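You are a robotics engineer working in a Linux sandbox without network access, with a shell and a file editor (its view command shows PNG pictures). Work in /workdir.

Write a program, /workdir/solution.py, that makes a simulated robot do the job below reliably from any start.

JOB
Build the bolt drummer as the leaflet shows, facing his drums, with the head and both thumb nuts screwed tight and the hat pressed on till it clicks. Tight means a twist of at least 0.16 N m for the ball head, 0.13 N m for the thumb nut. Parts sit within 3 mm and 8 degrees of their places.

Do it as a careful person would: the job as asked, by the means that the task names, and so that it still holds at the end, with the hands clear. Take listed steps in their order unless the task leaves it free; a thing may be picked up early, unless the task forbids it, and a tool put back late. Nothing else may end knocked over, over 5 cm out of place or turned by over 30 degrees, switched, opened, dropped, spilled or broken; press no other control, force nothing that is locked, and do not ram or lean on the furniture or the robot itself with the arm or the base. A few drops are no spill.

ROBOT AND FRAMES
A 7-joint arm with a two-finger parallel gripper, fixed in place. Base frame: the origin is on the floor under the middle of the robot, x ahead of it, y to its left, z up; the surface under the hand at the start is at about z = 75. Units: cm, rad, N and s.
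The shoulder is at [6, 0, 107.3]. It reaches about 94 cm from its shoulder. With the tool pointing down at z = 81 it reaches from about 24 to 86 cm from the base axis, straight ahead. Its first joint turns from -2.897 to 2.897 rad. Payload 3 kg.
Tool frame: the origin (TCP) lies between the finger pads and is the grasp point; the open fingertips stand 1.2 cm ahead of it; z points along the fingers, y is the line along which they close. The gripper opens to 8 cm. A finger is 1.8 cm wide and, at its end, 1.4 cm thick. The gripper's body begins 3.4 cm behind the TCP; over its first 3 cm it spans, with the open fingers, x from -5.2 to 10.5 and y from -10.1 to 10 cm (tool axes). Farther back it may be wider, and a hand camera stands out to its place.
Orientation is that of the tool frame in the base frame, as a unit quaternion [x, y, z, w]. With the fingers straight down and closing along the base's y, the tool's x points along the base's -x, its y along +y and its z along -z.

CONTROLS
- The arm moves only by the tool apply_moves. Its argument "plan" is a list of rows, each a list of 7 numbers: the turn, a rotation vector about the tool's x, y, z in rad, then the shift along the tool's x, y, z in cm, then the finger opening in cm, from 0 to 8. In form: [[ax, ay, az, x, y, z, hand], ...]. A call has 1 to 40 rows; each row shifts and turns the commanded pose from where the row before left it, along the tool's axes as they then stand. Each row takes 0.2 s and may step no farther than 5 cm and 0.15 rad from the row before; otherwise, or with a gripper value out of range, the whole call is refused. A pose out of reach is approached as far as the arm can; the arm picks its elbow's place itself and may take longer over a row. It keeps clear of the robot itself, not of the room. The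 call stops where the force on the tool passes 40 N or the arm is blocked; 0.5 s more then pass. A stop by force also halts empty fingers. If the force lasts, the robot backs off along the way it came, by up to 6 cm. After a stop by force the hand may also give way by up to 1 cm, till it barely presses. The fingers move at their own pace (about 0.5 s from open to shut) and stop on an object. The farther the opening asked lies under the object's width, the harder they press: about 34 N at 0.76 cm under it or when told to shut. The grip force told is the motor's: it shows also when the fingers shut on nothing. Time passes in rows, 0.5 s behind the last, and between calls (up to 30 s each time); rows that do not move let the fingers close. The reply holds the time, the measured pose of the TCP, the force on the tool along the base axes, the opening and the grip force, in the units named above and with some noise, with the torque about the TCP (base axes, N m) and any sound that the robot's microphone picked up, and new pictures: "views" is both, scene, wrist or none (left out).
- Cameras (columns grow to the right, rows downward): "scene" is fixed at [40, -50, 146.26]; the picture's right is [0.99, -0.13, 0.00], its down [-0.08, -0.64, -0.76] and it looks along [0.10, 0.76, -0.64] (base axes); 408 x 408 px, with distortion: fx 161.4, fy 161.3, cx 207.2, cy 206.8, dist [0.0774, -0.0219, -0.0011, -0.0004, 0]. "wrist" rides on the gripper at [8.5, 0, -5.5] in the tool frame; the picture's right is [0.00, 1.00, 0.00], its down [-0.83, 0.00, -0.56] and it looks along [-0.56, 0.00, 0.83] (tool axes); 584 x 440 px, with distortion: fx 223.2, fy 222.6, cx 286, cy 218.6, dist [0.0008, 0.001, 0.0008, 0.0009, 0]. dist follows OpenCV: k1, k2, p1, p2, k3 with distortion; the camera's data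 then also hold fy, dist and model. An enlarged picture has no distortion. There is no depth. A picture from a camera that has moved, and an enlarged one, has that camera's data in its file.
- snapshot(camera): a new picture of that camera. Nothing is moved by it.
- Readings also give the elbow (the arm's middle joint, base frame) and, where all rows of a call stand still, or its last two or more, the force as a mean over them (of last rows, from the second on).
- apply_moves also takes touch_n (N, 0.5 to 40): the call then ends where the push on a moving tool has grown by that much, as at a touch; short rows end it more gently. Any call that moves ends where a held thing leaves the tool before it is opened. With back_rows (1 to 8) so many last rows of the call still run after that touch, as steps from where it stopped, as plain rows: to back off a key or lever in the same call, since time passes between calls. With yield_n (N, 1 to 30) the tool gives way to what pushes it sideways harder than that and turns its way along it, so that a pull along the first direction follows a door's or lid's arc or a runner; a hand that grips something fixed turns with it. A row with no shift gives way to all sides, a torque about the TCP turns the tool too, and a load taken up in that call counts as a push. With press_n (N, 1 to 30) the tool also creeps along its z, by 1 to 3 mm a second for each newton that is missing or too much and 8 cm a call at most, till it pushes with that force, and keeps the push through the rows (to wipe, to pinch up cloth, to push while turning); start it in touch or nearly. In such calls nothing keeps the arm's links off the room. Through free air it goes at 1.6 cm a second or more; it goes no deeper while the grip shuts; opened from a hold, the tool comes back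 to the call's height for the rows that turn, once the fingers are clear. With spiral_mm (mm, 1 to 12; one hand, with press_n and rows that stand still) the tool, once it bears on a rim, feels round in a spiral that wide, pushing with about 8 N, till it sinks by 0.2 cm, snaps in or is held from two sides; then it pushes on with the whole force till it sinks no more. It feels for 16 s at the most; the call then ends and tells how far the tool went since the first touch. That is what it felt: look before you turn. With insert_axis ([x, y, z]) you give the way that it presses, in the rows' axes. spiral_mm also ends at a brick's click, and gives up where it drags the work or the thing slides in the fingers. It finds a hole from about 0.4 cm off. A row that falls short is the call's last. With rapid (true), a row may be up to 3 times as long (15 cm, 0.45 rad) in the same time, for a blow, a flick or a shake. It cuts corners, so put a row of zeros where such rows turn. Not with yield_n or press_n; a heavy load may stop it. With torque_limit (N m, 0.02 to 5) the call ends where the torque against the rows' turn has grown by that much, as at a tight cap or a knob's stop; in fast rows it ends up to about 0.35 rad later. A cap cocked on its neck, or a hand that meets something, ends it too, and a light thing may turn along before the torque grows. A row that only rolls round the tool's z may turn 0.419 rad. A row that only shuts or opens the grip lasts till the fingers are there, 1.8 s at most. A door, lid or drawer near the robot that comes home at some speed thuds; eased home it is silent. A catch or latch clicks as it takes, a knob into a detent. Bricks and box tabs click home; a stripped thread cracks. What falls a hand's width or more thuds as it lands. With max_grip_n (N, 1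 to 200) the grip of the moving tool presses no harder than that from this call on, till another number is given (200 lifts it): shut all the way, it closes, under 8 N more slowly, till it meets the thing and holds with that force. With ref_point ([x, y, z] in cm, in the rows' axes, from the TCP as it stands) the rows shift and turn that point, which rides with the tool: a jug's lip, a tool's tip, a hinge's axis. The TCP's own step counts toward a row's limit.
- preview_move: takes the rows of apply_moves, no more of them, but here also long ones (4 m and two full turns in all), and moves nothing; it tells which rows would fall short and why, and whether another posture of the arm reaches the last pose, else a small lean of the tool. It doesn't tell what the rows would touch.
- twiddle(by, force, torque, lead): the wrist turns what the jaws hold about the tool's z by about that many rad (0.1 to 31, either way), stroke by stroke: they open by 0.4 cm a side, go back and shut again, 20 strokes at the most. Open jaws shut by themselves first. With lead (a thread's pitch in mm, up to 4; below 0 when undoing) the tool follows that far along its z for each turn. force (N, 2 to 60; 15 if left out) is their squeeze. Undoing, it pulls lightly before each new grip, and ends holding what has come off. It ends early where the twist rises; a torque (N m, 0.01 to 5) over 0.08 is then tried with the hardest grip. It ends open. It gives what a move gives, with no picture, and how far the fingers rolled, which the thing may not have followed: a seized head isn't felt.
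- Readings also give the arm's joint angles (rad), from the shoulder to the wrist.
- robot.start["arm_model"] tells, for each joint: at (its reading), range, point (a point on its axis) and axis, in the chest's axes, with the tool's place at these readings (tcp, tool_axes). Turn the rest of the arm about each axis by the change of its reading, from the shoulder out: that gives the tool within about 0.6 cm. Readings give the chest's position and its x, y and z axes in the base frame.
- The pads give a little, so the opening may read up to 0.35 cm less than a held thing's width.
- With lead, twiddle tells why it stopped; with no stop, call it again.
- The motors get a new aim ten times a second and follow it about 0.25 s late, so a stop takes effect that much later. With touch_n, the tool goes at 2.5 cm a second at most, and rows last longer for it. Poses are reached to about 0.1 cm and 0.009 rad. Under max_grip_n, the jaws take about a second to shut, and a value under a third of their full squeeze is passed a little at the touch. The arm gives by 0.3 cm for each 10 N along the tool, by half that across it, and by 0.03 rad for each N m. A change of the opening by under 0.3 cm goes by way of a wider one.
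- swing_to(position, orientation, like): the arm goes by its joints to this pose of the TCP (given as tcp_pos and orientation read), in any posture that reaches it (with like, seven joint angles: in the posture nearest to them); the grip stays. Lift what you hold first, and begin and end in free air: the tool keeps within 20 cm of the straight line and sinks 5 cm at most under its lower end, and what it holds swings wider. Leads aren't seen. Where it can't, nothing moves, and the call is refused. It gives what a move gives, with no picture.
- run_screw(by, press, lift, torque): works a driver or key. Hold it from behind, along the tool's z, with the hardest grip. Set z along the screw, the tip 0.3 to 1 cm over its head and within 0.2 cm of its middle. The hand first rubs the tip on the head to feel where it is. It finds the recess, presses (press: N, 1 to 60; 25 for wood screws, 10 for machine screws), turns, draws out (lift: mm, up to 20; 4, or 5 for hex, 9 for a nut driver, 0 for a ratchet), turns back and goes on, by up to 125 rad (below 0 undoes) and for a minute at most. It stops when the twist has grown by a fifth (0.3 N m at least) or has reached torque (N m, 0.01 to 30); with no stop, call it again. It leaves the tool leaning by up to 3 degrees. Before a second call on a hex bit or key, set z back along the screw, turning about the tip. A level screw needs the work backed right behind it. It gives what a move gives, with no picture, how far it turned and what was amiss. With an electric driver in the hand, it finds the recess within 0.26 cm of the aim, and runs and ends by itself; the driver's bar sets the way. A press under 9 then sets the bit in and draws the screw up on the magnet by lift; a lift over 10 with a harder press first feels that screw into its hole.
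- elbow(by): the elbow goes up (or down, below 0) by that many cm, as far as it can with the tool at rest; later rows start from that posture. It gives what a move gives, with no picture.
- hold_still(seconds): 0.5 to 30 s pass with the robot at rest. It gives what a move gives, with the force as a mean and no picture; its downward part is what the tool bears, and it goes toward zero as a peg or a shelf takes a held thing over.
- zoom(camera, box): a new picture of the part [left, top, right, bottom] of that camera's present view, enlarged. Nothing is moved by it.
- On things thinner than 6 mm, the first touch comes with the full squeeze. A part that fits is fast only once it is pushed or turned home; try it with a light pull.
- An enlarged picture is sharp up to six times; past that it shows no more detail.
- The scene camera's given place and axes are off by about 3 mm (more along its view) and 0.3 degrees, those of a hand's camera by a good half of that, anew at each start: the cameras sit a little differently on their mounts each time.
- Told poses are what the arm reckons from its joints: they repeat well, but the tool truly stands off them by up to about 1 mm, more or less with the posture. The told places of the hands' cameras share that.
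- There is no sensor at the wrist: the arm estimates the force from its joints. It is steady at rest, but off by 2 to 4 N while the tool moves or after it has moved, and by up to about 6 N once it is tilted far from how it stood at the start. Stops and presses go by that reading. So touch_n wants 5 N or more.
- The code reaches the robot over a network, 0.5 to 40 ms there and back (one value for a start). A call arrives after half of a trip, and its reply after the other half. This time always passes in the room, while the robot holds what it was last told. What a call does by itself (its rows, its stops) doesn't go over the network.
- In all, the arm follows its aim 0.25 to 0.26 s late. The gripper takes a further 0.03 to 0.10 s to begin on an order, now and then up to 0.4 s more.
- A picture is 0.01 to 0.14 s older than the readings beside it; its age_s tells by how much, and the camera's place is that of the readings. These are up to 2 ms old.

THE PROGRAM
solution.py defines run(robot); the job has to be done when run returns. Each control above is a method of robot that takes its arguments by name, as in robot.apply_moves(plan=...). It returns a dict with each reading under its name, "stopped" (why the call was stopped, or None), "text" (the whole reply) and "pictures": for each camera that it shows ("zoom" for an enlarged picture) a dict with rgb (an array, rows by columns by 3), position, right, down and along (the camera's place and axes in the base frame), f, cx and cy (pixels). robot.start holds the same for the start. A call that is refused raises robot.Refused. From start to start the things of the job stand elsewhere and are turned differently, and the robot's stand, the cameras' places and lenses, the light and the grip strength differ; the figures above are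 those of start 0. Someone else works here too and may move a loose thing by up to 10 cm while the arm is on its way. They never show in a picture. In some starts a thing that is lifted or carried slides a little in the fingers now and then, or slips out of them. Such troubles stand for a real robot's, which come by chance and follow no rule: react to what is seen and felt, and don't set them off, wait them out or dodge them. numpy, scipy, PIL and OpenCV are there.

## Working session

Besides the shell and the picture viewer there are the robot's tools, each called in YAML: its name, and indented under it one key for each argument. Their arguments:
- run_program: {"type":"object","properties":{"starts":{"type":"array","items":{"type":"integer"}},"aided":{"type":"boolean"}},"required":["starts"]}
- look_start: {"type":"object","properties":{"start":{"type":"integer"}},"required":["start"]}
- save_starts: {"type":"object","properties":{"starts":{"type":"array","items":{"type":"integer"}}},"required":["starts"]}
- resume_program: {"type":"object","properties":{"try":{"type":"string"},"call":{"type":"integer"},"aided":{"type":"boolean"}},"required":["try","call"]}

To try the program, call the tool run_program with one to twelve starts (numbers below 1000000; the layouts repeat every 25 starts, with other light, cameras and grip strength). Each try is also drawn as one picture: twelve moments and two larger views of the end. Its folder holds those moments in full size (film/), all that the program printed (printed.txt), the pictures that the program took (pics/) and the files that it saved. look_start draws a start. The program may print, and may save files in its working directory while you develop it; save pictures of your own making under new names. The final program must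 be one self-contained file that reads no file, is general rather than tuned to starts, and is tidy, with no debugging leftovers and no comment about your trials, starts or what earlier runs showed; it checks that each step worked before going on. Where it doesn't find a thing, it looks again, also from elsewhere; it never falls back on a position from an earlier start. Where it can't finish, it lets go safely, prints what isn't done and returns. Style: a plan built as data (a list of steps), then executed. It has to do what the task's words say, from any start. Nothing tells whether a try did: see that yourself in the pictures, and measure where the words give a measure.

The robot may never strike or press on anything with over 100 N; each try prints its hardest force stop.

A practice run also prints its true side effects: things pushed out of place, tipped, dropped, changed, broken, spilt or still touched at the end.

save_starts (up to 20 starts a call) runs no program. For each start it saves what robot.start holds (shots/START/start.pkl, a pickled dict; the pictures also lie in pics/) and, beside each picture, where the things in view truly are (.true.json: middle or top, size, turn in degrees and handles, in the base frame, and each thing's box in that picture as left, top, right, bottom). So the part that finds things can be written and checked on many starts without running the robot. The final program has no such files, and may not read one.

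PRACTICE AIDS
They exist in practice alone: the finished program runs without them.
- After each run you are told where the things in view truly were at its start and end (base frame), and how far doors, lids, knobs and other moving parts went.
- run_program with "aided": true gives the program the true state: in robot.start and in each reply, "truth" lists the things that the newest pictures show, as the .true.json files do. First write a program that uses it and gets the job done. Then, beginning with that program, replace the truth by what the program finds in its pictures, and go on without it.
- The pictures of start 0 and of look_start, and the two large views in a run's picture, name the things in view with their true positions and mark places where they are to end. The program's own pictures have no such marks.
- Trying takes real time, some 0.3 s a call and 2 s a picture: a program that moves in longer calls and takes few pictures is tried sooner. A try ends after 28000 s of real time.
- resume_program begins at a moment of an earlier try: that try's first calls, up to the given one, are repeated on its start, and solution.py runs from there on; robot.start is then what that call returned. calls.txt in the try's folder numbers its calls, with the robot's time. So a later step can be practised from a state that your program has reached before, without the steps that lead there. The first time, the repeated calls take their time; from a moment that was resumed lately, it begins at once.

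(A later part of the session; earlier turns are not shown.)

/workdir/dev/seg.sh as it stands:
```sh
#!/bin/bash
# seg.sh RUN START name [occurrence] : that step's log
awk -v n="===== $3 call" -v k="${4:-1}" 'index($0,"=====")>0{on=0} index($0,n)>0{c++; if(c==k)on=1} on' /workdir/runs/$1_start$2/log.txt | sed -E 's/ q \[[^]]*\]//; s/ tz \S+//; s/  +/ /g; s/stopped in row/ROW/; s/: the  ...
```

run_program:
  starts: [39,46,48,49,26,29,30,25,28,43,38,41]
  aided: true

```text
start 39: the program ran to its end; ended at 1305 s after 769 calls; force stops 0; side effects: none; picture: runs/032_start39/film.png
truly, at the start (base frame, cm): long nut middle [38.1, 69.9, 77.1], turned 147.0 degrees; wide washer middle [66.8, 35.7, 76.9], turned -45.0 degrees; leg nut middle [32.6, 65.0, 76.5], turned 60.0 degrees; coil spring middle [67.5, 28.2, 77.1], turned 19.0 degrees; arm nut middle [46.2, 21.6, 77.1], turned -93.0 degrees; small cymbal middle [29.3, 60.5, 76.9], turned -45.0 degrees; felt washer middle [38.9, 39.6, 76.8], turned -45.0 degrees; small cymbal middle [75.7, 26.9, 76.9], turned -45.0 degrees; tall sleeve middle [35.7, 56.2, 78.9], turned -45.0 degrees; large cymbal middle [24.7, 53.0, 76.9], turned -45.0 degrees; brass sleeve middle [46.4, 37.2, 76.8], turned 125.0 degrees; brass sleeve middle [28.9, 36.1, 76.2], turned -173.0 degrees; copper drum middle [38.3, 47.9, 76.4], turned 49.0 degrees; six-sided drum middle [18.3, 65.7, 75.8], turned 94.0 degrees; ball bearing middle [32.5, 30.0, 77.0], turned 61.0 degrees; ball head middle [54.8, 57.8, 76.5], turned 77.0 degrees
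truly, at the end (base frame, cm): long nut middle [55.3, 45.5, 78.1], turned -166.0 degrees; wide washer middle [55.4, 45.5, 79.7], turned -47.0 degrees; leg nut middle [54.2, 44.4, 79.0], turned -47.0 degrees; coil spring middle [55.3, 45.5, 82.6], turned 30.0 degrees; arm nut middle [53.7, 43.9, 83.7], turned -46.0 degrees; steel sleeve middle [48.0, 49.8, 78.9], turned -16.0 degrees; small cymbal middle [48.0, 49.8, 81.1], turned 119.0 degrees; small cymbal middle [48.0, 49.7, 82.0], turned -19.0 degrees; tall sleeve middle [59.5, 38.1, 79.9], turned -32.0 degrees; large cymbal middle [59.5, 38.2, 83.1], turned -48.0 degrees; brass sleeve middle [48.3, 44.4, 77.8], turned 124.0 degrees; copper drum middle [48.3, 44.4, 79.9], turned 94.0 degrees; six-sided drum middle [54.2, 38.4, 79.9], turned 75.0 degrees; ball bearing middle [49.6, 39.8, 78.7], turned -45.0 degrees; ball head middle [55.3, 45.5, 86.7], turned 41.0 degrees; steel hat middle [55.3, 45.5, 88.3], turned 58.0 degrees
thumb nut: it is not where it was seen
The drummer is built.
real 3012 calls 769 clock 1305.2

start 46: the program ran to its end; ended at 1327 s after 779 calls; force stops 0; side effects: none; picture: runs/032_start46/film.png
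truly, at the start (base frame, cm): long nut middle [11.0, 69.8, 76.5], turned -30.0 degrees; wide washer middle [42.0, 62.5, 76.9], turned 0.0 degrees; leg nut middle [2.9, 70.9, 75.9], turned -91.0 degrees; coil spring middle [48.4, 60.4, 77.1], turned -103.0 degrees; arm nut middle [54.1, 39.2, 76.6], turned -84.0 degrees; steel sleeve middle [47.5, 49.0, 77.9], turned 0.0 degrees; small cymbal middle [-2.0, 53.5, 76.9], turned 0.0 degrees; felt washer middle [19.5, 45.5, 76.8], turned 0.0 degrees; small cymbal middle [54.5, 62.5, 76.9], turned 0.0 degrees; tall sleeve middle [5.5, 55.0, 78.9], turned 0.0 degrees; large cymbal middle [0.0, 45.0, 76.9], turned 0.0 degrees; brass sleeve middle [42.9, 51.2, 76.8], turned 140.0 degrees; brass sleeve middle [45.6, 37.0, 76.2], turned -81.0 degrees; copper drum middle [37.8, 40.5, 76.4], turned 160.0 degrees; six-sided drum middle [-15.9, 52.7, 75.8], turned 4.0 degrees; ball bearing middle [23.8, 45.5, 77.6], turned -84.0 degrees
truly, at the end (base frame, cm): long nut middle [27.1, 61.3, 78.1], turned -61.0 degrees; wide washer middle [27.1, 61.3, 79.7], turned -2.0 degrees; leg nut middle [27.1, 59.8, 79.0], turned -1.0 degrees; coil spring middle [27.1, 61.3, 82.6], turned -94.0 degrees; arm nut middle [27.1, 59.1, 83.7], turned -1.0 degrees; steel sleeve middle [18.9, 59.2, 78.9], turned -136.0 degrees; small cymbal middle [18.9, 59.2, 81.1], turned 14.0 degrees; small cymbal middle [18.9, 59.2, 82.0], turned 177.0 degrees; tall sleeve middle [35.2, 59.0, 79.9], turned 163.0 degrees; large cymbal middle [35.3, 59.0, 83.1], turned -3.0 degrees; brass sleeve middle [22.9, 55.6, 77.8], turned -37.0 degrees; copper drum middle [22.8, 55.6, 79.9], turned -155.0 degrees; six-sided drum middle [31.3, 55.5, 79.9], turned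 -1.0 degrees; ball bearing middle [27.0, 53.2, 78.7], turned -1.0 degrees; ball head middle [27.1, 61.3, 86.7], turned -118.0 degrees; steel hat middle [27.1, 61.3, 88.3], turned 10.0 degrees
The drummer is built.
real 3266 calls 779 clock 1326.9

start 48: the program ran to its end; ended at 1345 s after 751 calls; force stops 0; side effects: none; picture: runs/032_start48/film.png
truly, at the start (base frame, cm): long nut middle [81.1, 44.8, 77.1], turned -59.0 degrees; wide washer middle [77.5, -2.0, 76.9], turned -90.0 degrees; leg nut middle [81.4, 27.5, 76.2], turned -135.0 degrees; coil spring middle [75.5, -10.0, 77.1], turned -96.0 degrees; arm nut middle [66.7, -14.5, 77.3], turned -90.0 degrees; steel sleeve middle [64.0, -7.5, 77.9], turned -90.0 degrees; small cymbal middle [68.5, 42.0, 76.9], turned -90.0 degrees; felt washer middle [60.5, 20.5, 76.8], turned -90.0 degrees; small cymbal middle [77.5, -14.5, 76.9], turned -90.0 degrees; tall sleeve middle [70.0, 34.5, 78.9], turned -90.0 degrees; large cymbal middle [60.0, 40.0, 76.9], turned -90.0 degrees; brass sleeve middle [52.1, 0.5, 76.2], turned -21.0 degrees; brass sleeve middle [54.0, 25.8, 76.8], turned 28.0 degrees; copper drum middle [57.3, -7.6, 76.4], turned -96.0 degrees; six-sided drum middle [49.4, 39.1, 75.8], turned -3.0 degrees; ball bearing middle [55.0, 4.9, 77.6], turned -127.0 degrees
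truly, at the end (base frame, cm): long nut middle [76.3, 12.8, 78.1], turned 30.0 degrees; wide washer middle [76.4, 12.8, 79.7], turned -91.0 degrees; leg nut middle [74.8, 12.8, 79.0], turned -90.0 degrees; coil spring middle [76.3, 12.9, 82.6], turned -54.0 degrees; arm nut middle [74.1, 12.8, 83.7], turned -91.0 degrees; steel sleeve middle [74.2, 21.1, 78.9], turned -92.0 degrees; small cymbal middle [74.2, 21.1, 82.0], turned -48.0 degrees; small cymbal middle [74.2, 21.1, 81.1], turned -76.0 degrees; tall sleeve middle [74.1, 4.7, 79.9], turned 134.0 degrees; large cymbal middle [74.1, 4.7, 83.1], turned 133.0 degrees; brass sleeve middle [70.5, 17.0, 77.8], turned 27.0 degrees; copper drum middle [70.5, 17.1, 79.9], turned -67.0 degrees; six-sided drum middle [70.5, 8.6, 79.9], turned -31.0 degrees; ball bearing middle [68.2, 12.9, 78.7], turned -90.0 degrees; ball head middle [76.3, 12.8, 86.7], turned -15.0 degrees; steel hat middle [76.3, 12.8, 88.3], turned 67.0 degrees
leg nut: the fingers did not close on it
The drummer is built.
real 3174 calls 751 clock 1344.6

start 49: the program ran to its end; ended at 1354 s after 750 calls; force stops 0; side effects: none; picture: runs/032_start49/film.png
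truly, at the start (base frame, cm): long nut middle [29.3, 77.2, 76.5], turned 55.0 degrees; wide washer middle [49.1, 46.3, 76.9], turned -45.0 degrees; leg nut middle [26.6, 80.9, 75.9], turned -131.0 degrees; coil spring middle [53.7, 41.7, 77.1], turned -45.0 degrees; arm nut middle [32.1, 27.5, 77.4], turned -140.0 degrees; steel sleeve middle [43.5, 32.9, 77.9], turned -45.0 degrees; small cymbal middle [11.6, 71.1, 76.9], turned -45.0 degrees; felt washer middle [21.2, 50.2, 76.8], turned -45.0 degrees; small cymbal middle [58.0, 37.5, 76.9], turned -45.0 degrees; tall sleeve middle [18.0, 66.8, 78.9], turned -45.0 degrees; large cymbal middle [7.0, 63.6, 76.9], turned -45.0 degrees; brass sleeve middle [24.3, 42.7, 76.8], turned 159.0 degrees; brass sleeve middle [19.4, 36.8, 76.2], turned 21.0 degrees; copper drum middle [13.0, 48.7, 76.4], turned 178.0 degrees; six-sided drum middle [16.0, 58.5, 76.4], turned 64.0 degrees; ball bearing middle [15.4, 40.1, 77.0], turned -74.0 degrees
truly, at the end (base frame, cm): long nut middle [37.7, 56.2, 78.1], turned 135.0 degrees; wide washer middle [37.7, 56.2, 79.7], turned -47.0 degrees; leg nut middle [36.6, 55.1, 79.0], turned -45.0 degrees; coil spring middle [37.7, 56.2, 82.6], turned -48.0 degrees; arm nut middle [36.2, 54.6, 83.7], turned -45.0 degrees; steel sleeve middle [30.3, 60.5, 78.9], turned -15.0 degrees; small cymbal middle [30.3, 60.4, 81.1], turned 119.0 degrees; small cymbal middle [30.3, 60.5, 82.0], turned 102.0 degrees; tall sleeve middle [41.9, 48.9, 79.9], turned 165.0 degrees; large cymbal middle [41.9, 48.9, 83.1], turned 133.0 degrees; brass sleeve middle [30.6, 55.0, 77.8], turned 160.0 degrees; copper drum middle [30.7, 55.0, 79.9], turned -138.0 degrees; six-sided drum middle [36.6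, 49.1, 79.9], turned 15.0 degrees; ball bearing middle [32.0, 50.5, 78.7], turned -45.0 degrees; ball head middle [37.7, 56.2, 86.7], turned 132.0 degrees; steel hat middle [37.7, 56.2, 88.3], turned -36.0 degrees
The drummer is built.
real 3168 calls 750 clock 1354.2

start 26: the program ran to its end; ended at 1416 s after 785 calls; force stops 0; side effects: none; picture: runs/032_start26/film.png
truly, at the start (base frame, cm): long nut middle [41.9, 57.1, 76.5], turned 117.0 degrees; wide washer middle [66.8, 21.6, 76.9], turned -45.0 degrees; leg nut middle [48.4, 46.1, 76.2], turned -41.0 degrees; coil spring middle [68.3, 14.1, 77.1], turned 100.0 degrees; arm nut middle [65.8, 3.5, 77.6], turned 123.0 degrees; steel sleeve middle [61.2, 8.1, 77.9], turned -45.0 degrees; small cymbal middle [29.3, 46.3, 76.9], turned -45.0 degrees; felt washer middle [38.9, 25.5, 76.8], turned -45.0 degrees; small cymbal middle [75.7, 12.7, 76.9], turned -45.0 degrees; tall sleeve middle [35.7, 42.1, 78.9], turned -45.0 degrees; large cymbal middle [24.7, 38.9, 76.9], turned -45.0 degrees; brass sleeve middle [31.1, 17.9, 76.2], turned 49.0 degrees; brass sleeve middle [54.0, -5.4, 76.2], turned -165.0 degrees; copper drum middle [40.9, 18.6, 76.4], turned 76.0 degrees; six-sided drum middle [28.4, 28.1, 76.4], turned 0.0 degrees; ball bearing middle [35.6, 11.4, 77.0], turned -111.0 degrees
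truly, at the end (base frame, cm): long nut middle [55.3, 31.4, 78.1], turned -166.0 degrees; wide washer middle [55.3, 31.5, 79.7], turned 120.0 degrees; leg nut middle [54.3, 30.4, 79.0], turned -45.0 degrees; coil spring middle [55.3, 31.5, 82.6], turned 37.0 degrees; arm nut middle [53.7, 29.9, 83.7], turned -45.0 degrees; steel sleeve middle [48.1, 35.7, 78.9], turned -30.0 degrees; small cymbal middle [48.0, 35.6, 82.0], turned -108.0 degrees; small cymbal middle [48.0, 35.6, 81.1], turned 74.0 degrees; tall sleeve middle [59.5, 24.1, 79.9], turned -47.0 degrees; large cymbal middle [59.6, 24.2, 83.1], turned -47.0 degrees; brass sleeve middle [48.3, 30.3, 77.8], turned -121.0 degrees; copper drum middle [48.3, 30.3, 79.9], turned 91.0 degrees; six-sided drum middle [54.3, 24.3, 79.9], turned 15.0 degrees; ball bearing middle [49.6, 25.7, 78.7], turned -45.0 degrees; ball head middle [55.4, 31.4, 86.7], turned 81.0 degrees; steel hat middle [55.4, 31.4, 88.3], turned 55.0 degrees
leg nut: it has turned on its way down
hat: stopped in row 4: the held thing left the tool; the commanded pose is now the measured one
The drummer is built.
real 3239 calls 785 clock 1415.6

start 29: the program ran to its end; ended at 1836 s after 1015 calls; force stops 0; side effects: none; picture: runs/032_start29/film.png
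truly, at the start (base frame, cm): long nut middle [27.2, 67.2, 77.1], turned -51.0 degrees; wide washer middle [59.8, 35.7, 76.9], turned -45.0 degrees; leg nut middle [44.7, 60.8, 75.9], turned -125.0 degrees; coil spring middle [66.9, 22.9, 77.1], turned 167.0 degrees; arm nut middle [60.7, 17.7, 77.6], turned -127.0 degrees; steel sleeve middle [54.1, 22.3, 77.9], turned -45.0 degrees; felt washer middle [31.8, 39.6, 76.8], turned -45.0 degrees; small cymbal middle [68.6, 26.9, 76.9], turned -45.0 degrees; tall sleeve middle [28.6, 56.2, 78.9], turned -45.0 degrees; brass sleeve middle [38.8, 19.3, 75.6], turned 135.0 degrees; copper drum middle [28.4, 42.9, 76.4], turned 93.0 degrees; six-sided drum middle [38.0, 23.9, 76.4], turned 144.0 degrees; ball bearing middle [46.6, 10.5, 75.6], turned -88.0 degrees; ball head middle [41.1, 67.2, 76.5], turned -115.0 degrees; steel hat middle [54.0, 27.6, 76.2], turned -157.0 degrees; thumb nut middle [35.9, 40.3, 76.1], turned -116.0 degrees
truly, at the end (base frame, cm): long nut middle [48.3, 45.5, 78.1], turned -166.0 degrees; wide washer middle [48.3, 45.4, 79.7], turned -17.0 degrees; leg nut middle [47.2, 44.4, 79.0], turned -46.0 degrees; coil spring middle [48.3, 45.4, 82.6], turned 165.0 degrees; arm nut middle [46.7, 43.9, 83.7], turned -47.0 degrees; steel sleeve middle [41.0, 49.7, 78.9], turned -38.0 degrees; small cymbal middle [41.0, 49.7, 82.0], turned 101.0 degrees; small cymbal middle [41.0, 49.7, 81.1], turned -92.0 degrees; tall sleeve middle [52.5, 38.1, 79.9], turned -53.0 degrees; large cymbal middle [52.5, 38.1, 83.1], turned -47.0 degrees; copper drum middle [41.2, 44.3, 79.9], turned 77.0 degrees; six-sided drum middle [47.2, 38.4, 79.9], turned 134.0 degrees; ball bearing middle [42.5, 39.8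, 78.7], turned 135.0 degrees; ball head middle [48.3, 45.4, 86.7], turned -150.0 degrees; steel hat middle [48.3, 45.4, 88.3], turned -158.0 degrees; thumb nut middle [52.5, 38.1, 83.9], turned -110.0 degrees
ball bearing: stopped in row 4: the held thing left the tool; the commanded pose is now the measured one
leg nut: stopped in row 8: the held thing left the tool; the commanded pose is now the measured one
leg nut: stopped in row 13: the held thing left the tool; the commanded pose is now the measured one
leg nut: stopped in row 12: the held thing left the tool; the commanded pose is now the measured one
tall sleeve: it does not lie on its seat
The drummer is built.
real 3943 calls 1015 clock 1835.9

start 30: the program ran to its end; ended at 1601 s after 891 calls; force stops 0; side effects: none; picture: runs/032_start30/film.png
truly, at the start (base frame, cm): long nut middle [19.6, 64.9, 75.8], turned -4.0 degrees; wide washer middle [47.0, 57.5, 76.9], turned 0.0 degrees; leg nut middle [10.2, 56.7, 76.5], turned -152.0 degrees; coil spring middle [58.0, 53.5, 77.1], turned 76.0 degrees; arm nut middle [55.9, 31.6, 77.4], turned 98.0 degrees; steel sleeve middle [52.5, 44.0, 77.9], turned 0.0 degrees; small cymbal middle [3.0, 48.5, 76.9], turned 0.0 degrees; felt washer middle [24.5, 40.5, 76.8], turned 0.0 degrees; small cymbal middle [59.5, 57.5, 76.9], turned 0.0 degrees; tall sleeve middle [10.5, 50.0, 78.9], turned 0.0 degrees; large cymbal middle [5.0, 40.0, 76.9], turned 0.0 degrees; brass sleeve middle [12.8, 31.5, 75.6], turned 0.0 degrees; copper drum middle [18.5, 31.3, 75.8], turned 63.0 degrees; six-sided drum middle [16.2, 47.8, 76.4], turned -63.0 degrees; ball bearing middle [42.5, 33.7, 77.6], turned 167.0 degrees; ball head middle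 [5.0, 65.9, 76.5], turned -115.0 degrees
truly, at the end (base frame, cm): long nut middle [32.1, 56.3, 78.1], turned -106.0 degrees; wide washer middle [32.0, 56.3, 79.7], turned 135.0 degrees; leg nut middle [32.1, 54.8, 79.0], turned 0.0 degrees; coil spring middle [32.1, 56.3, 82.6], turned 74.0 degrees; arm nut middle [32.1, 54.1, 83.7], turned -1.0 degrees; steel sleeve middle [23.9, 54.2, 78.9], turned -136.0 degrees; small cymbal middle [23.9, 54.2, 82.0], turned 115.0 degrees; small cymbal middle [23.9, 54.2, 81.1], turned 179.0 degrees; tall sleeve middle [40.3, 54.0, 79.9], turned -26.0 degrees; large cymbal middle [40.2, 54.0, 83.1], turned 13.0 degrees; brass sleeve middle [27.9, 50.5, 77.8], turned -162.0 degrees; copper drum middle [27.9, 50.6, 79.9], turned 0.0 degrees; six-sided drum middle [36.3, 50.5, 79.9], turned 179.0 degrees; ball bearing middle [32.0, 48.3, 78.7], turned 179.0 degrees; ball head middle [32.1, 56.3, 86.7], turned -161.0 degrees; steel hat middle [32.1, 56.3, 88.3], turned 4.0 degrees
six-sided drum: stopped in row 15: the held thing left the tool; the commanded pose is now the measured one
tall sleeve: stopped in row 14: the held thing left the tool; the commanded pose is now the measured one
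small cymbal: stopped in row 15: the held thing left the tool; the commanded pose is now the measured one
hat: stopped in row 4: the held thing left the tool; the commanded pose is now the measured one
The drummer is built.
real 3473 calls 891 clock 1600.5

start 25: the program crashed; ended at 1508 s after 892 calls; force stops 0; side effects: none; picture: runs/032_start25/film.png
truly, at the start (base frame, cm): wide washer middle [52.7, 35.7, 76.9], turned -45.0 degrees; leg nut middle [26.8, 73.3, 75.9], turned -142.0 degrees; coil spring middle [59.7, 32.7, 77.1], turned 103.0 degrees; arm nut middle [53.9, 19.3, 77.3], turned -45.0 degrees; steel sleeve middle [47.0, 22.3, 77.9], turned -45.0 degrees; small cymbal middle [61.5, 26.9, 76.9], turned -45.0 degrees; large cymbal middle [10.6, 53.0, 76.9], turned -45.0 degrees; copper drum middle [35.9, 11.3, 75.8], turned -153.0 degrees; ball bearing middle [24.5, 23.0, 75.6], turned 133.0 degrees; thumb nut middle [44.0, 28.3, 76.1], turned -145.0 degrees; thumb nut middle [51.4, 27.4, 76.1], turned -89.0 degrees; drummer leaflet middle [63.5, 46.5, 88.3], turned -45.0 degrees; kitchen scale tare button middle [78.4, 11.3, 76.9], slid to -0.0 (shut 0.0, open 0.2); steel plinth middle [38.5, 42.8, 81.1], turned -45.0 degrees; blue project board middle [35.0, 39.3, 77.3], turned -45.0 degrees; kitchen scale middle [80.6, 21.2, 75.9], turned -45.0 degrees
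truly, at the end (base frame, cm): long nut middle [41.4, 45.5, 78.1], turned 134.0 degrees; wide washer middle [41.4, 45.5, 79.7], turned -32.0 degrees; leg nut middle [40.3, 44.4, 79.0], turned -48.0 degrees; coil spring middle [41.4, 45.5, 82.6], turned -107.0 degrees; arm nut middle [39.8, 44.0, 83.7], turned -46.0 degrees; steel sleeve middle [34.1, 49.8, 78.9], turned -45.0 degrees; small cymbal middle [34.1, 49.9, 82.0], turned -48.0 degrees; small cymbal middle [34.1, 49.9, 81.1], turned 134.0 degrees; tall sleeve middle [45.6, 38.2, 79.9], turned -92.0 degrees; large cymbal middle [45.6, 38.2, 83.1], turned -63.0 degrees; brass sleeve middle [34.4, 44.4, 77.8], turned -123.0 degrees; copper drum middle [34.4, 44.4, 79.9], turned -154.0 degrees; six-sided drum middle [40.3, 38.5, 79.9], turned 74.0 degrees; ball bearing middle [35.6, 39.8, 78.7], turned 135.0 degrees; ball head middle [41.4, 45.5, 86.7], turned -43.0 degrees; steel hat middle [41.4, 45.5, 88.3], turned 31.0 degrees
truly, parts that move: kitchen scale tare button slides from 0 (shut) to 2 (open) mm: -0 at the start, -0 to -0 on the way, -0 at the end; space key slides from 0 (shut) to 4 (open) mm: -0 at the start, -0 to -0 on the way, -0 at the end; v key slides from 0 (shut) to 4 (open) mm: -0 at the start, -0 to -0 on the way, -0 at the end; left alt key slides from 0 (shut) to 4 (open) mm: -0 at the start, -0 to -0 on the way, -0 at the end; left control key slides from 0 (shut) to 4 (open) mm: -0 at the start, -0 to -0 on the way, -0 at the end; system key slides from 0 (shut) to 4 (open) mm: -0 at the start, -0 to -0 on the way, -0 at the end; c key slides from 0 (shut) to 4 (open) mm: -0 at the start, -0 to -0 on the way, -0 at the end; x key slides from 0 (shut) to 4 (open) mm: -0 at the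 start, -0 to -0 on the way, -0 at the end
large cymbal: stopped in row 13: the held thing left the tool; the commanded pose is now the measured one
large cymbal: the fingers did not close on it
large cymbal: the fingers did not close on it
thumb nut: it is not yet tight
The drummer is built.
Traceback (most recent call last):
  File "solution.py", line 2247, in run
    for x in (-8.2,0,8.2): _CUR[0]=None; a.look(about(np.array([x,7,83.]),3))
                                         ~~~~~~^^^^^^^^^^^^^^^^^^^^^^^^^^^^^^
  File "solution.py", line 1292, in look
    reply = self.robot.zoom(camera="wrist", box=[*map(float, middle - half), *map(float, middle + half)])
  File "solution.py", line 2193, in g
    print(_N[0],k,*[f"[{t['name']} {carry(inverse(o),t['centre']).round(2)} tilt {t.get('tilt')} turn {(t['yaw']-yaw+180)%360-180:.0f}]" for t in r.get('truth') or [] if _CUR[0] is None or t['name'].endswith(_CUR[0])],file=_LOG)
                                                                                                        ~^^^^^^^
KeyError: 'yaw'

start 28: the program ran to its end; ended at 1424 s after 773 calls; force stops 0; side effects: none; picture: runs/032_start28/film.png
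truly, at the start (base frame, cm): long nut middle [78.5, 18.1, 77.1], turned 40.0 degrees; wide washer middle [82.5, -12.0, 76.9], turned -90.0 degrees; leg nut middle [87.7, 30.2, 76.1], turned 54.0 degrees; coil spring middle [85.6, -8.1, 77.1], turned 27.0 degrees; arm nut middle [56.6, -14.1, 76.4], turned -43.0 degrees; steel sleeve middle [69.0, -17.5, 77.9], turned -90.0 degrees; small cymbal middle [73.5, 32.0, 76.9], turned -90.0 degrees; felt washer middle [65.5, 10.5, 76.8], turned -90.0 degrees; small cymbal middle [82.5, -24.5, 76.9], turned -90.0 degrees; tall sleeve middle [75.0, 24.5, 78.9], turned -90.0 degrees; large cymbal middle [65.0, 30.0, 76.9], turned -90.0 degrees; brass sleeve middle [78.9, 27.4, 76.8], turned -133.0 degrees; brass sleeve middle [59.7, 4.1, 76.8], turned 61.0 degrees; copper drum middle [65.7, -2.6, 76.4], turned 105.0 degrees; six-sided drum middle [57.3, 9.0, 76.2], turned -129.0 degrees; ball bearing middle [58.7, -21.1, 77.6], turned 178.0 degrees
truly, at the end (base frame, cm): long nut middle [81.3, 3.0, 78.1], turned 89.0 degrees; wide washer middle [81.4, 3.0, 79.7], turned -88.0 degrees; leg nut middle [79.8, 3.0, 79.0], turned -92.0 degrees; coil spring middle [81.4, 3.0, 82.6], turned 28.0 degrees; arm nut middle [79.1, 3.0, 83.7], turned -91.0 degrees; steel sleeve middle [79.2, 11.2, 78.9], turned -46.0 degrees; small cymbal middle [79.1, 11.1, 81.1], turned 75.0 degrees; small cymbal middle [79.2, 11.2, 82.0], turned 56.0 degrees; tall sleeve middle [79.1, -5.2, 79.9], turned -76.0 degrees; large cymbal middle [79.1, -5.2, 83.1], turned 81.0 degrees; brass sleeve middle [75.5, 7.1, 77.8], turned -42.0 degrees; copper drum middle [75.5, 7.1, 79.9], turned -45.0 degrees; six-sided drum middle [75.6, -1.3, 79.9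], turned -92.0 degrees; ball bearing middle [73.3, 3.0, 78.7], turned -90.0 degrees; ball head middle [81.3, 3.0, 86.7], turned 0.0 degrees; steel hat middle [81.3, 3.0, 88.3], turned 20.0 degrees
long nut: stopped in row 6: the held thing left the tool; the commanded pose is now the measured one
The drummer is built.
real 3312 calls 773 clock 1424.3

start 43: the program ran to its end; ended at 1324 s after 727 calls; force stops 0; side effects: none; picture: runs/032_start43/film.png
truly, at the start (base frame, cm): long nut middle [84.7, 41.9, 75.8], turned 91.0 degrees; wide washer middle [77.5, -2.0, 76.9], turned -90.0 degrees; leg nut middle [80.9, 34.5, 76.2], turned -108.0 degrees; coil spring middle [75.0, -6.9, 77.1], turned -177.0 degrees; arm nut middle [66.7, -14.5, 77.3], turned -90.0 degrees; steel sleeve middle [64.0, -7.5, 77.9], turned -90.0 degrees; small cymbal middle [68.5, 42.0, 76.9], turned -90.0 degrees; felt washer middle [60.5, 20.5, 76.8], turned -90.0 degrees; small cymbal middle [77.5, -14.5, 76.9], turned -90.0 degrees; tall sleeve middle [70.0, 34.5, 78.9], turned -90.0 degrees; large cymbal middle [60.0, 40.0, 76.9], turned -90.0 degrees; brass sleeve middle [64.9, 27.3, 76.8], turned -69.0 degrees; brass sleeve middle [63.8, 17.6, 76.8], turned 13.0 degrees; copper drum middle [48.4, -5.9, 75.8], turned 107.0 degrees; six-sided drum middle [51.4, 22.8, 75.8], turned 159.0 degrees; ball bearing middle [50.0, -11.7, 77.0], turned 78.0 degrees
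truly, at the end (base frame, cm): long nut middle [76.3, 12.9, 78.1], turned -91.0 degrees; wide washer middle [76.3, 12.8, 79.7], turned -90.0 degrees; leg nut middle [74.8, 12.9, 79.0], turned -91.0 degrees; coil spring middle [76.4, 12.8, 82.6], turned -179.0 degrees; arm nut middle [74.2, 12.9, 83.7], turned -91.0 degrees; steel sleeve middle [74.2, 21.0, 78.9], turned -46.0 degrees; small cymbal middle [74.2, 21.0, 81.1], turned -92.0 degrees; small cymbal middle [74.2, 21.0, 82.0], turned -63.0 degrees; tall sleeve middle [74.1, 4.7, 79.9], turned 134.0 degrees; large cymbal middle [74.1, 4.8, 83.1], turned 133.0 degrees; copper drum middle [70.6, 17.2, 79.9], turned 122.0 degrees; six-sided drum middle [70.6, 8.6, 79.9], turned 149.0 degrees; ball bearing middle [68.3, 12.9, 78.7], turned 90.0 degrees; ball head middle [76.4, 12.9, 86.7], turned 45.0 degrees; steel hat middle [76.4, 12.9, 88.3], turned -74.0 degrees; thumb nut middle [74.2, 21.1, 82.8], turned 142.0 degrees
long nut: the fingers did not close on it
The drummer is built.
real 3051 calls 727 clock 1323.9

start 38: the program ran to its end; ended at 1438 s after 776 calls; force stops 0; side effects: none; picture: runs/032_start38/film.png
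truly, at the start (base frame, cm): long nut middle [48.7, 57.2, 75.8], turned -40.0 degrees; wide washer middle [59.7, 35.7, 76.9], turned -45.0 degrees; leg nut middle [28.4, 64.0, 76.5], turned 160.0 degrees; coil spring middle [61.8, 29.4, 77.1], turned -146.0 degrees; arm nut middle [61.0, 19.3, 77.3], turned -45.0 degrees; steel sleeve middle [54.1, 22.3, 77.9], turned -45.0 degrees; small cymbal middle [22.2, 60.5, 76.9], turned -45.0 degrees; small cymbal middle [68.6, 26.9, 76.9], turned -45.0 degrees; tall sleeve middle [28.6, 56.2, 78.9], turned -45.0 degrees; large cymbal middle [17.7, 53.0, 76.9], turned -45.0 degrees; brass sleeve middle [63.2, 24.6, 76.8], turned -92.0 degrees; copper drum middle [24.8, 43.4, 76.4], turned 38.0 degrees; six-sided drum middle [33.7, 22.6, 75.8], turned -173.0 degrees; ball bearing middle [56.5, 26.0, 77.6], turned 131.0 degrees; ball head middle [43.7, 63.2, 76.5], turned -75.0 degrees; steel hat middle [41.0, 17.0, 75.6], turned -126.0 degrees
truly, at the end (base frame, cm): long nut middle [48.3, 45.5, 78.1], turned 74.0 degrees; wide washer middle [48.3, 45.5, 79.7], turned -17.0 degrees; leg nut middle [47.3, 44.4, 79.0], turned -45.0 degrees; coil spring middle [48.3, 45.5, 82.6], turned -125.0 degrees; arm nut middle [46.7, 43.9, 83.7], turned -45.0 degrees; steel sleeve middle [41.1, 49.8, 78.9], turned -40.0 degrees; small cymbal middle [41.0, 49.8, 81.1], turned 148.0 degrees; small cymbal middle [41.1, 49.8, 82.0], turned -5.0 degrees; tall sleeve middle [52.5, 38.1, 79.9], turned 179.0 degrees; large cymbal middle [52.4, 38.1, 83.1], turned -47.0 degrees; brass sleeve middle [41.3, 44.4, 77.8], turned -26.0 degrees; copper drum middle [41.3, 44.4, 79.9], turned 37.0 degrees; six-sided drum middle [47.2, 38.4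, 79.9], turned -166.0 degrees; ball bearing middle [42.6, 39.8, 78.7], turned 134.0 degrees; ball head middle [48.3, 45.5, 86.7], turned -121.0 degrees; steel hat middle [48.4, 45.5, 88.3], turned -126.0 degrees
long nut: stopped in row 40: the held thing left the tool; the commanded pose is now the measured one
long nut: stopped in row 5: the held thing left the tool; the commanded pose is now the measured one
tall sleeve: the arm falls short of its aim
The drummer is built.
real 3222 calls 776 clock 1438.4

start 41: the program ran to its end; ended at 1362 s after 747 calls; force stops 0; side effects: none; picture: runs/032_start41/film.png
truly, at the start (base frame, cm): long nut middle [41.6, 74.7, 76.5], turned 138.0 degrees; wide washer middle [52.7, 49.9, 76.9], turned -45.0 degrees; leg nut middle [30.3, 80.7, 76.1], turned 135.0 degrees; coil spring middle [56.6, 43.3, 77.1], turned 160.0 degrees; arm nut middle [44.9, 22.6, 77.1], turned -3.0 degrees; steel sleeve middle [47.0, 36.4, 77.9], turned -45.0 degrees; small cymbal middle [15.2, 74.6, 76.9], turned -45.0 degrees; small cymbal middle [61.5, 41.0, 76.9], turned -45.0 degrees; tall sleeve middle [21.6, 70.4, 78.9], turned -45.0 degrees; large cymbal middle [10.6, 67.2, 76.9], turned -45.0 degrees; brass sleeve middle [37.7, 27.2, 75.6], turned 134.0 degrees; copper drum middle [15.6, 51.7, 76.3], turned 133.0 degrees; six-sided drum middle [24.9, 47.2, 76.4], turned 179.0 degrees; ball bearing middle [30.3, 49.6, 77.6], turned -157.0 degrees; ball head middle [32.0, 69.2, 77.1], turned 8.0 degrees; steel hat middle [48.9, 47.5, 76.2], turned 130.0 degrees
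truly, at the end (base frame, cm): long nut middle [41.4, 59.5, 78.1], turned 134.0 degrees; wide washer middle [41.4, 59.5, 79.7], turned -47.0 degrees; leg nut middle [40.3, 58.4, 79.0], turned -46.0 degrees; coil spring middle [41.4, 59.5, 82.6], turned 158.0 degrees; arm nut middle [39.8, 58.0, 83.7], turned -46.0 degrees; steel sleeve middle [34.1, 63.9, 78.9], turned -41.0 degrees; small cymbal middle [34.1, 63.8, 82.0], turned -153.0 degrees; small cymbal middle [34.1, 63.9, 81.1], turned -32.0 degrees; tall sleeve middle [45.5, 52.1, 79.9], turned 178.0 degrees; large cymbal middle [45.5, 52.1, 83.1], turned 177.0 degrees; brass sleeve middle [34.4, 58.4, 77.8], turned -103.0 degrees; copper drum middle [34.4, 58.4, 79.9], turned 163.0 degrees; six-sided drum middle [40.2, 52.4, 79.9], turned 134.0 degrees; ball bearing middle [35.6, 53.8, 78.7], turned 134.0 degrees; ball head middle [41.4, 59.5, 86.7], turned 144.0 degrees; steel hat middle [41.4, 59.5, 88.3], turned 145.0 degrees
ball head: it is not where it was seen
The drummer is built.
real 3170 calls 747 clock 1362.0
```

```bash
cd /workdir; for s in 39 46 48 49 26 29 30 25 28 43 38 41; do echo "== $s"; tail -3 runs/032_start$s/log.txt | grep -oE '\[(thumb nut|felt washer|steel hat) \[[^]]*\] tilt [0-9]+' | sort -u | tr '\n' ' '; echo; grep TWISTS runs/032_start$s/log.txt | sed 's/   # TWISTS//' | tr -d ',' ; done
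```

```text
== 39
[felt washer [-8.05  6.64 81.63] tilt 0 
 True [-6 9 -3 16 6 20 5 4 18]
 True [6 -6 13 20 -3 7 3 6 14]
 True [-3 7 17 1 -1 -4 10 26]
== 46
[felt washer [-8.12  6.74 81.65] tilt 0 
 True [0 17 4 17 16 4 6 0 20]
 True [9 8 15 11 1 -3 15]
 True [0 4 17 4 9 -1 8 6 9 5 0 -4 0 8 3 10 9 -1 0 23]
== 48
[felt washer [-8.13  6.67 81.63] tilt 0 
 True [30 6 28]
 True [10 23 13 3 8 13 14]
 True [16 9 12 1 19]
== 49
[felt washer [-8.25  6.62 81.69] tilt 0 
 True [5 23 3 22]
 True [2 8 18 25]
 True [10 10 6 2 20 3 9 18]
== 26
[felt washer [-8.15  6.54 81.57] tilt 0 
 True [25 11 7 4 18]
 True [31 5 12 9 -2 10 27]
 True [14 18]
== 29
[felt washer [-8.11  6.59 81.53] tilt 0 [steel hat [ 0.09  8.73 88.13] tilt 0 
 True [-1 2 15 -5 11 1 18 0 15 14 10 -2 18]
 True [-3 11 15 11 -6 0 5 17]
 True [-4 12 11 5 -4 0 2 10 11 8 1 -4 -3 12 12 12 9 -5 1 18 22]
== 30
[felt washer [-8.14  6.79 81.63] tilt 0 
 True [11 25 31]
 True [21 15]
 True [21 31]
== 25

 True [17 -5 25]
 True [1 1 9 15 8 6 2 0 13 17]
 False [0 11 11 12 6 2 1 7 10 11 8 3 2 13 10 6 5 -4 3 13 14 7 9 2 -3 7 9 13 9 1]
 True [1 1 10 13 16 4 5 4 14]
== 28
[felt washer [-8.2   6.73 81.68] tilt 0 
 True [16 4 -2 15 -4 27 4 21]
 True [18 18]
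 True [11 13 -9 13 12 12 -4 -5 7 14 27]
== 43
[felt washer [-8.05  6.68 81.63] tilt 0 
 True [6 39 -1 27]
 True [10 11 29 23]
 True [22 18]
== 38
[steel hat [ 0.13  8.92 88.21] tilt 0 
 True [31 10 36]
 True [14 16]
 True [14 13 1 18]
== 41
[steel hat [ 0.07  8.77 88.15] tilt 0 
 True [9 -4 18 7 29]
 True [15 41]
 True [18 13 2 17]
```

```bash
cd /workdir; ls runs | sed 's/_.*//' | uniq -c | tr '\n' ';'; echo; for r in 022 023 024; do for d in runs/${r}_*; do echo $d; wc -l $d/printed.txt; done; done; tail -40 runs/024_*/printed.txt | cut -c1-220; grep -n -i "thumb" src/c_parts.py; grep -n -A3 '"thumb nut"' src/c_parts.py
```

```text
      1 002;      1 004;      1 005;      2 006;      1 007;      1 008;      1 009;     12 010;     12 011;      1 012;      1 013;      1 014;      1 015;      1 016;      1 017;      1 018;      1 019;      1 020;      1 021;      1 022;      1 023;      1 024;      1 025;      1 026;      8 027;      2 028;      1 029;     12 030;     12 031;     12 032;
runs/022_start1
55 runs/022_start1/printed.txt
runs/023_start1
27 runs/023_start1/printed.txt
runs/024_start1
12 runs/024_start1/printed.txt
[0.05, 0.19, 0.17, 0.25, 0.16, 0.16, 0.09, -0.01, -0.06, -0.07, 0.08, 0.08, 0.04, 0.06] -0.05 [0.5, -6.2, -1.7] [-1.7, -0.9, -1.5]
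[-0.02, 0.14, 0.04, 0.07, 0.05, -0.08, -0.04, -0.03, -0.06, -0.01, 0.02, -0.06, -0.09, -0.08] -0.07 [-0.2, -6.4, -1.9] [-1.2, -0.8, -2.6]
[0.07, 0.19, 0.18, 0.25, 0.16, 0.0, 0.11, 0.06, 0.11, 0.1, 0.05, -0.02, -0.07, -0.03] -0.04 [2.3, -2.6, 0.5] [-0.1, -0.3, 0.8]
0.13 0.28 0.14 0.14 [-0.4, -0.2, -0.4] [0.2, 0.0, -0.7]
0.02 0.08 0.02 0.06 [-0.1, -0.7, -0.4] [0.5, -1.5, -0.4]
-0.08 -0.19 -0.17 -0.02 [-0.1, -1.9, 0.3] [-1.1, -0.5, -0.1]
0.03 0.13 0.15 -0.02 [-1.2, -3.6, -1.2] [-1.5, -1.8, -0.5]
0.17 0.23 0.24 -0.01 [0.0, -1.7, -2.0] [-0.7, -0.1, -3.4]
0.06 0.23 0.19 0.04 [-2.0, -0.5, -0.8] [-0.6, -1.7, -0.2]
-0.30433481752004055 1079.7 ['stops so far: 2, the hardest at 40 N', 'stopped: the twist at the wrist rose to the torque asked for']
-0.30233862097002373 1093.2 ['stops so far: 2, the hardest at 40 N', 'stopped: the twist at the wrist rose to the torque asked for']
-0.6316727862629969 1108.3 ['stops so far: 2, the hardest at 40 N']
112:    "thumb nut": Kind(
112:    "thumb nut": Kind(
113-        Shape(Lathe((0.335, 0), (0.84, 0), (0.89, 0.15), (0.89, 0.95), (0.84, 1.1), (0.335, 1.1))),
114-        [Pinch(Z * 0.7, X, 1.78)], [UP, SIDE], flips=True),
115-    "long nut": Kind(
```

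```bash
cd /workdir; W=150 dev/seg.sh 032 25 "thumb nut" 2 | sed -n '28,75p'; cat dev/x_free.py
```

```text
755 zoom [thumb nut [-8.19 6.51 82.71] tilt 0 turn -132] [thumb nut [ 8.21 6.53 86.61] tilt 0 turn -44]
 # measure_hold sup 0.45 proof 3.8 d [-0.01 -0.07 0.05] rot [-0.2 0. 0. ] at [ 8.24 6.56 86.19] z[-0. 0. 1.] yaw 0.1
 # measure_hold sup 0.45 proof 3.9 d [-0.01 -0.07 0.03] rot [-0.2 0. 0. ] at [ 8.24 6.55 86.2 ] z[-0. 0. 1.] yaw 0.1
 # measure_hold sup 0.43 proof 3.6 d [ 0.01 -0.11 0.03] rot [-0. 0. 0.] at [ 8.23 6.58 86.17] z[-0. -0. 1.] yaw 0.1
 # measure_post sup 0.57 proof 11.6 d [ 0. -0.02 0.01] rot [ 0. -0.1 0. ] at [ 0.11 -0.01 0. ] z[-0. -0. 1.] yaw 0.0
 # measure_post sup 0.57 proof 11.6 d [ 0. -0.02 0.01] rot [ 0. -0.1 0. ] at [ 0.11 -0.01 0. ] z[-0. -0. 1.] yaw 0.0
 # seating lean 7 h 0.0 [ 8.19 6.74 85.43]
756 apply 5 t 1260.8 [ 8.14 6.76 86.24] w 1.74 f [-0. -1. -1.] 
757 apply 2 t 1261.7 [ 8.14 6.76 86.24] w 1.74 f [-1. -1. -0.] 
758 apply 2 t 1262.6 [ 8.26 6.71 86.36] w 1.74 f [-0. -2. -2.] 
759 apply 2 t 1263.5 [ 8.17 6.8 86.33] w 1.74 f [ 1. -2. -2.] 
760 apply 2 t 1264.4 [ 8.27 6.72 86.25] w 1.74 f [-0. -2. -3.] 
761 apply 7 touch_n=7 t 1266.3 [ 8.15 6.75 85.53] w 1.74 f [ 1. -3. -2.] 
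762 apply 1 touch_n=7 t 1267.3 [ 8.16 6.73 85.43] w 1.74 f [ 1. -4. -2.] ROW 1 TOUCH
763 apply 2 t 1268.4 [ 8.16 6.73 85.43] w 2.63 f [ 0. -3. -2.] 
764 apply 4 t 1269.7 [ 8.16 6.7 86.91] w 2.63 f [ 0. -3. -2.] 
765 apply 2 t 1270.6 [ 8.16 6.68 88.15] w 2.63 f [ 1. -3. -2.] 
766 zoom [thumb nut [-8.19 6.53 82.71] tilt 0 turn -132] [thumb nut [ 8.21 6.55 84.41] tilt 0 turn -43]
 # gauge sup 0.14 proof -0.7 d [-0. -0.02 -0.08] rot [0.3 0.3 0. ] at [ 8.21 6.59 83.29] z[ 0. -0.01 1. ] yaw 0.0
 # gauge sup 0.40 proof 4.2 d [ 0. -0.03 0.01] rot [0.2 0.1 0. ] at [ 8.21 6.57 84. ] z[ 0. -0. 1.] yaw 0.0
 # GAUGE thumb nut 0.63 [0.2 0.1 0. ]
 # sector 2.25
767 apply 24 t 1276.4 [ 8.23 6.59 87.79] w 2.33 f [ 1. -1. -2.] 
768 apply 2 max_grip_n=200 t 1277.3 [ 8.23 6.59 87.79] w 2.33 f [ 1. -1. -2.] 
769 apply 10 touch_n=7 t 1279.8 [ 8.18 6.59 84.78] w 2.33 f [ 1. -2. -2.] 
770 apply 19 t 1284.5 [ 8.23 6.59 84.73] w 2.33 f [ 1. -1. -2.] 
771 apply 19 t 1289.2 [ 8.24 6.59 84.76] w 2.41 f [-0. -2. -2.] 
772 apply 19 t 1293.9 [ 8.28 6.57 84.82] w 2.41 f [-1. -2. -2.] 
773 apply 19 t 1298.6 [ 8.19 6.63 84.74] w 2.41 f [-1. -3. -2.] 
774 apply 19 t 1303.3 [ 8.18 6.58 84.78] w 2.41 f [ 1. -2. 0.] 
775 apply 19 t 1308.0 [ 8.23 6.56 84.79] w 2.41 f [ 2. -3. -2.] 
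776 apply 19 t 1312.8 [ 8.25 6.58 84.76] w 2.41 f [ 1. -1. -1.] 
777 apply 19 t 1317.5 [ 8.22 6.58 84.84] w 2.41 f [ 0. -2. -3.] 
778 apply 19 t 1322.2 [ 8.24 6.58 84.76] w 2.41 f [ 1. -3. -2.] 
779 apply 19 t 1326.9 [ 8.21 6.59 84.84] w 2.41 f [-1. -2. -1.] 
780 apply 19 t 1331.8 [ 8.18 6.58 84.78] w 2.41 f [ 1. -2. -3.] 
781 apply 19 t 1336.5 [ 8.22 6.57 84.82] w 2.41 f [ 0. -1. -1.] 
782 apply 19 t 1341.0 [ 8.23 6.53 84.83] w 2.41 f [ 3. -1. -1.] 
783 apply 19 t 1346.1 [ 8.23 6.58 84.84] w 2.41 f [-1. -3. -2.] 
784 apply 19 t 1350.8 [ 8.25 6.58 84.82] w 2.41 f [ 1. -2. -2.] 
785 apply 19 t 1355.5 [ 8.28 6.61 84.79] w 2.41 f [ 2. -2. -1.] 
786 apply 19 t 1360.2 [ 8.19 6.58 84.76] w 2.41 f [-0. -2. -2.] 
787 apply 19 t 1364.9 [ 8.18 6.55 84.74] w 2.41 f [ 1. -2. -2.] 
788 apply 19 t 1369.7 [ 8.19 6.61 84.76] w 2.41 f [-1. -2. -1.] 
789 apply 19 t 1374.4 [ 8.23 6.59 84.73] w 2.41 f [ 1. -2. -1.] 
790 apply 19 t 1379.2 [ 8.24 6.59 84.75] w 2.33 f [-1. -2. -1.] 
791 apply 19 t 1383.9 [ 8.25 6.61 84.78] w 2.33 f [ 0. -2. -3.] 
792 apply 2 t 1385.0 [ 8.26 6.6 84.78] w 1.7 f [ 1. -4. -1.] 
_rd=Wrench.run_down
def _run_down(self,ang):
    if self.opened<2.6 and ang>20:
        for i in range(6): self.twist(0.09)
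        _flush('free'); self.run(self.roll(-.54,self.opened))
    _rd(self,ang)
    if self.opened<2.6 and ang>20:
        for i in range(10): self.twist(0.09)
        _flush('seated'); self.run(self.roll(-.9,self.opened))
Wrench.run_down=_run_down
_rr=Wrench.run
def _wrun(self,rows):
    _rr(self,rows); _GF[0]=max(_GF[0],self.arm.reading['gripper_force'])
_GF=[0]; Wrench.run=_wrun
_wrap(Wrench,'tighten',after=lambda s,r,t,th:note('grip force',_GF[0]))
```

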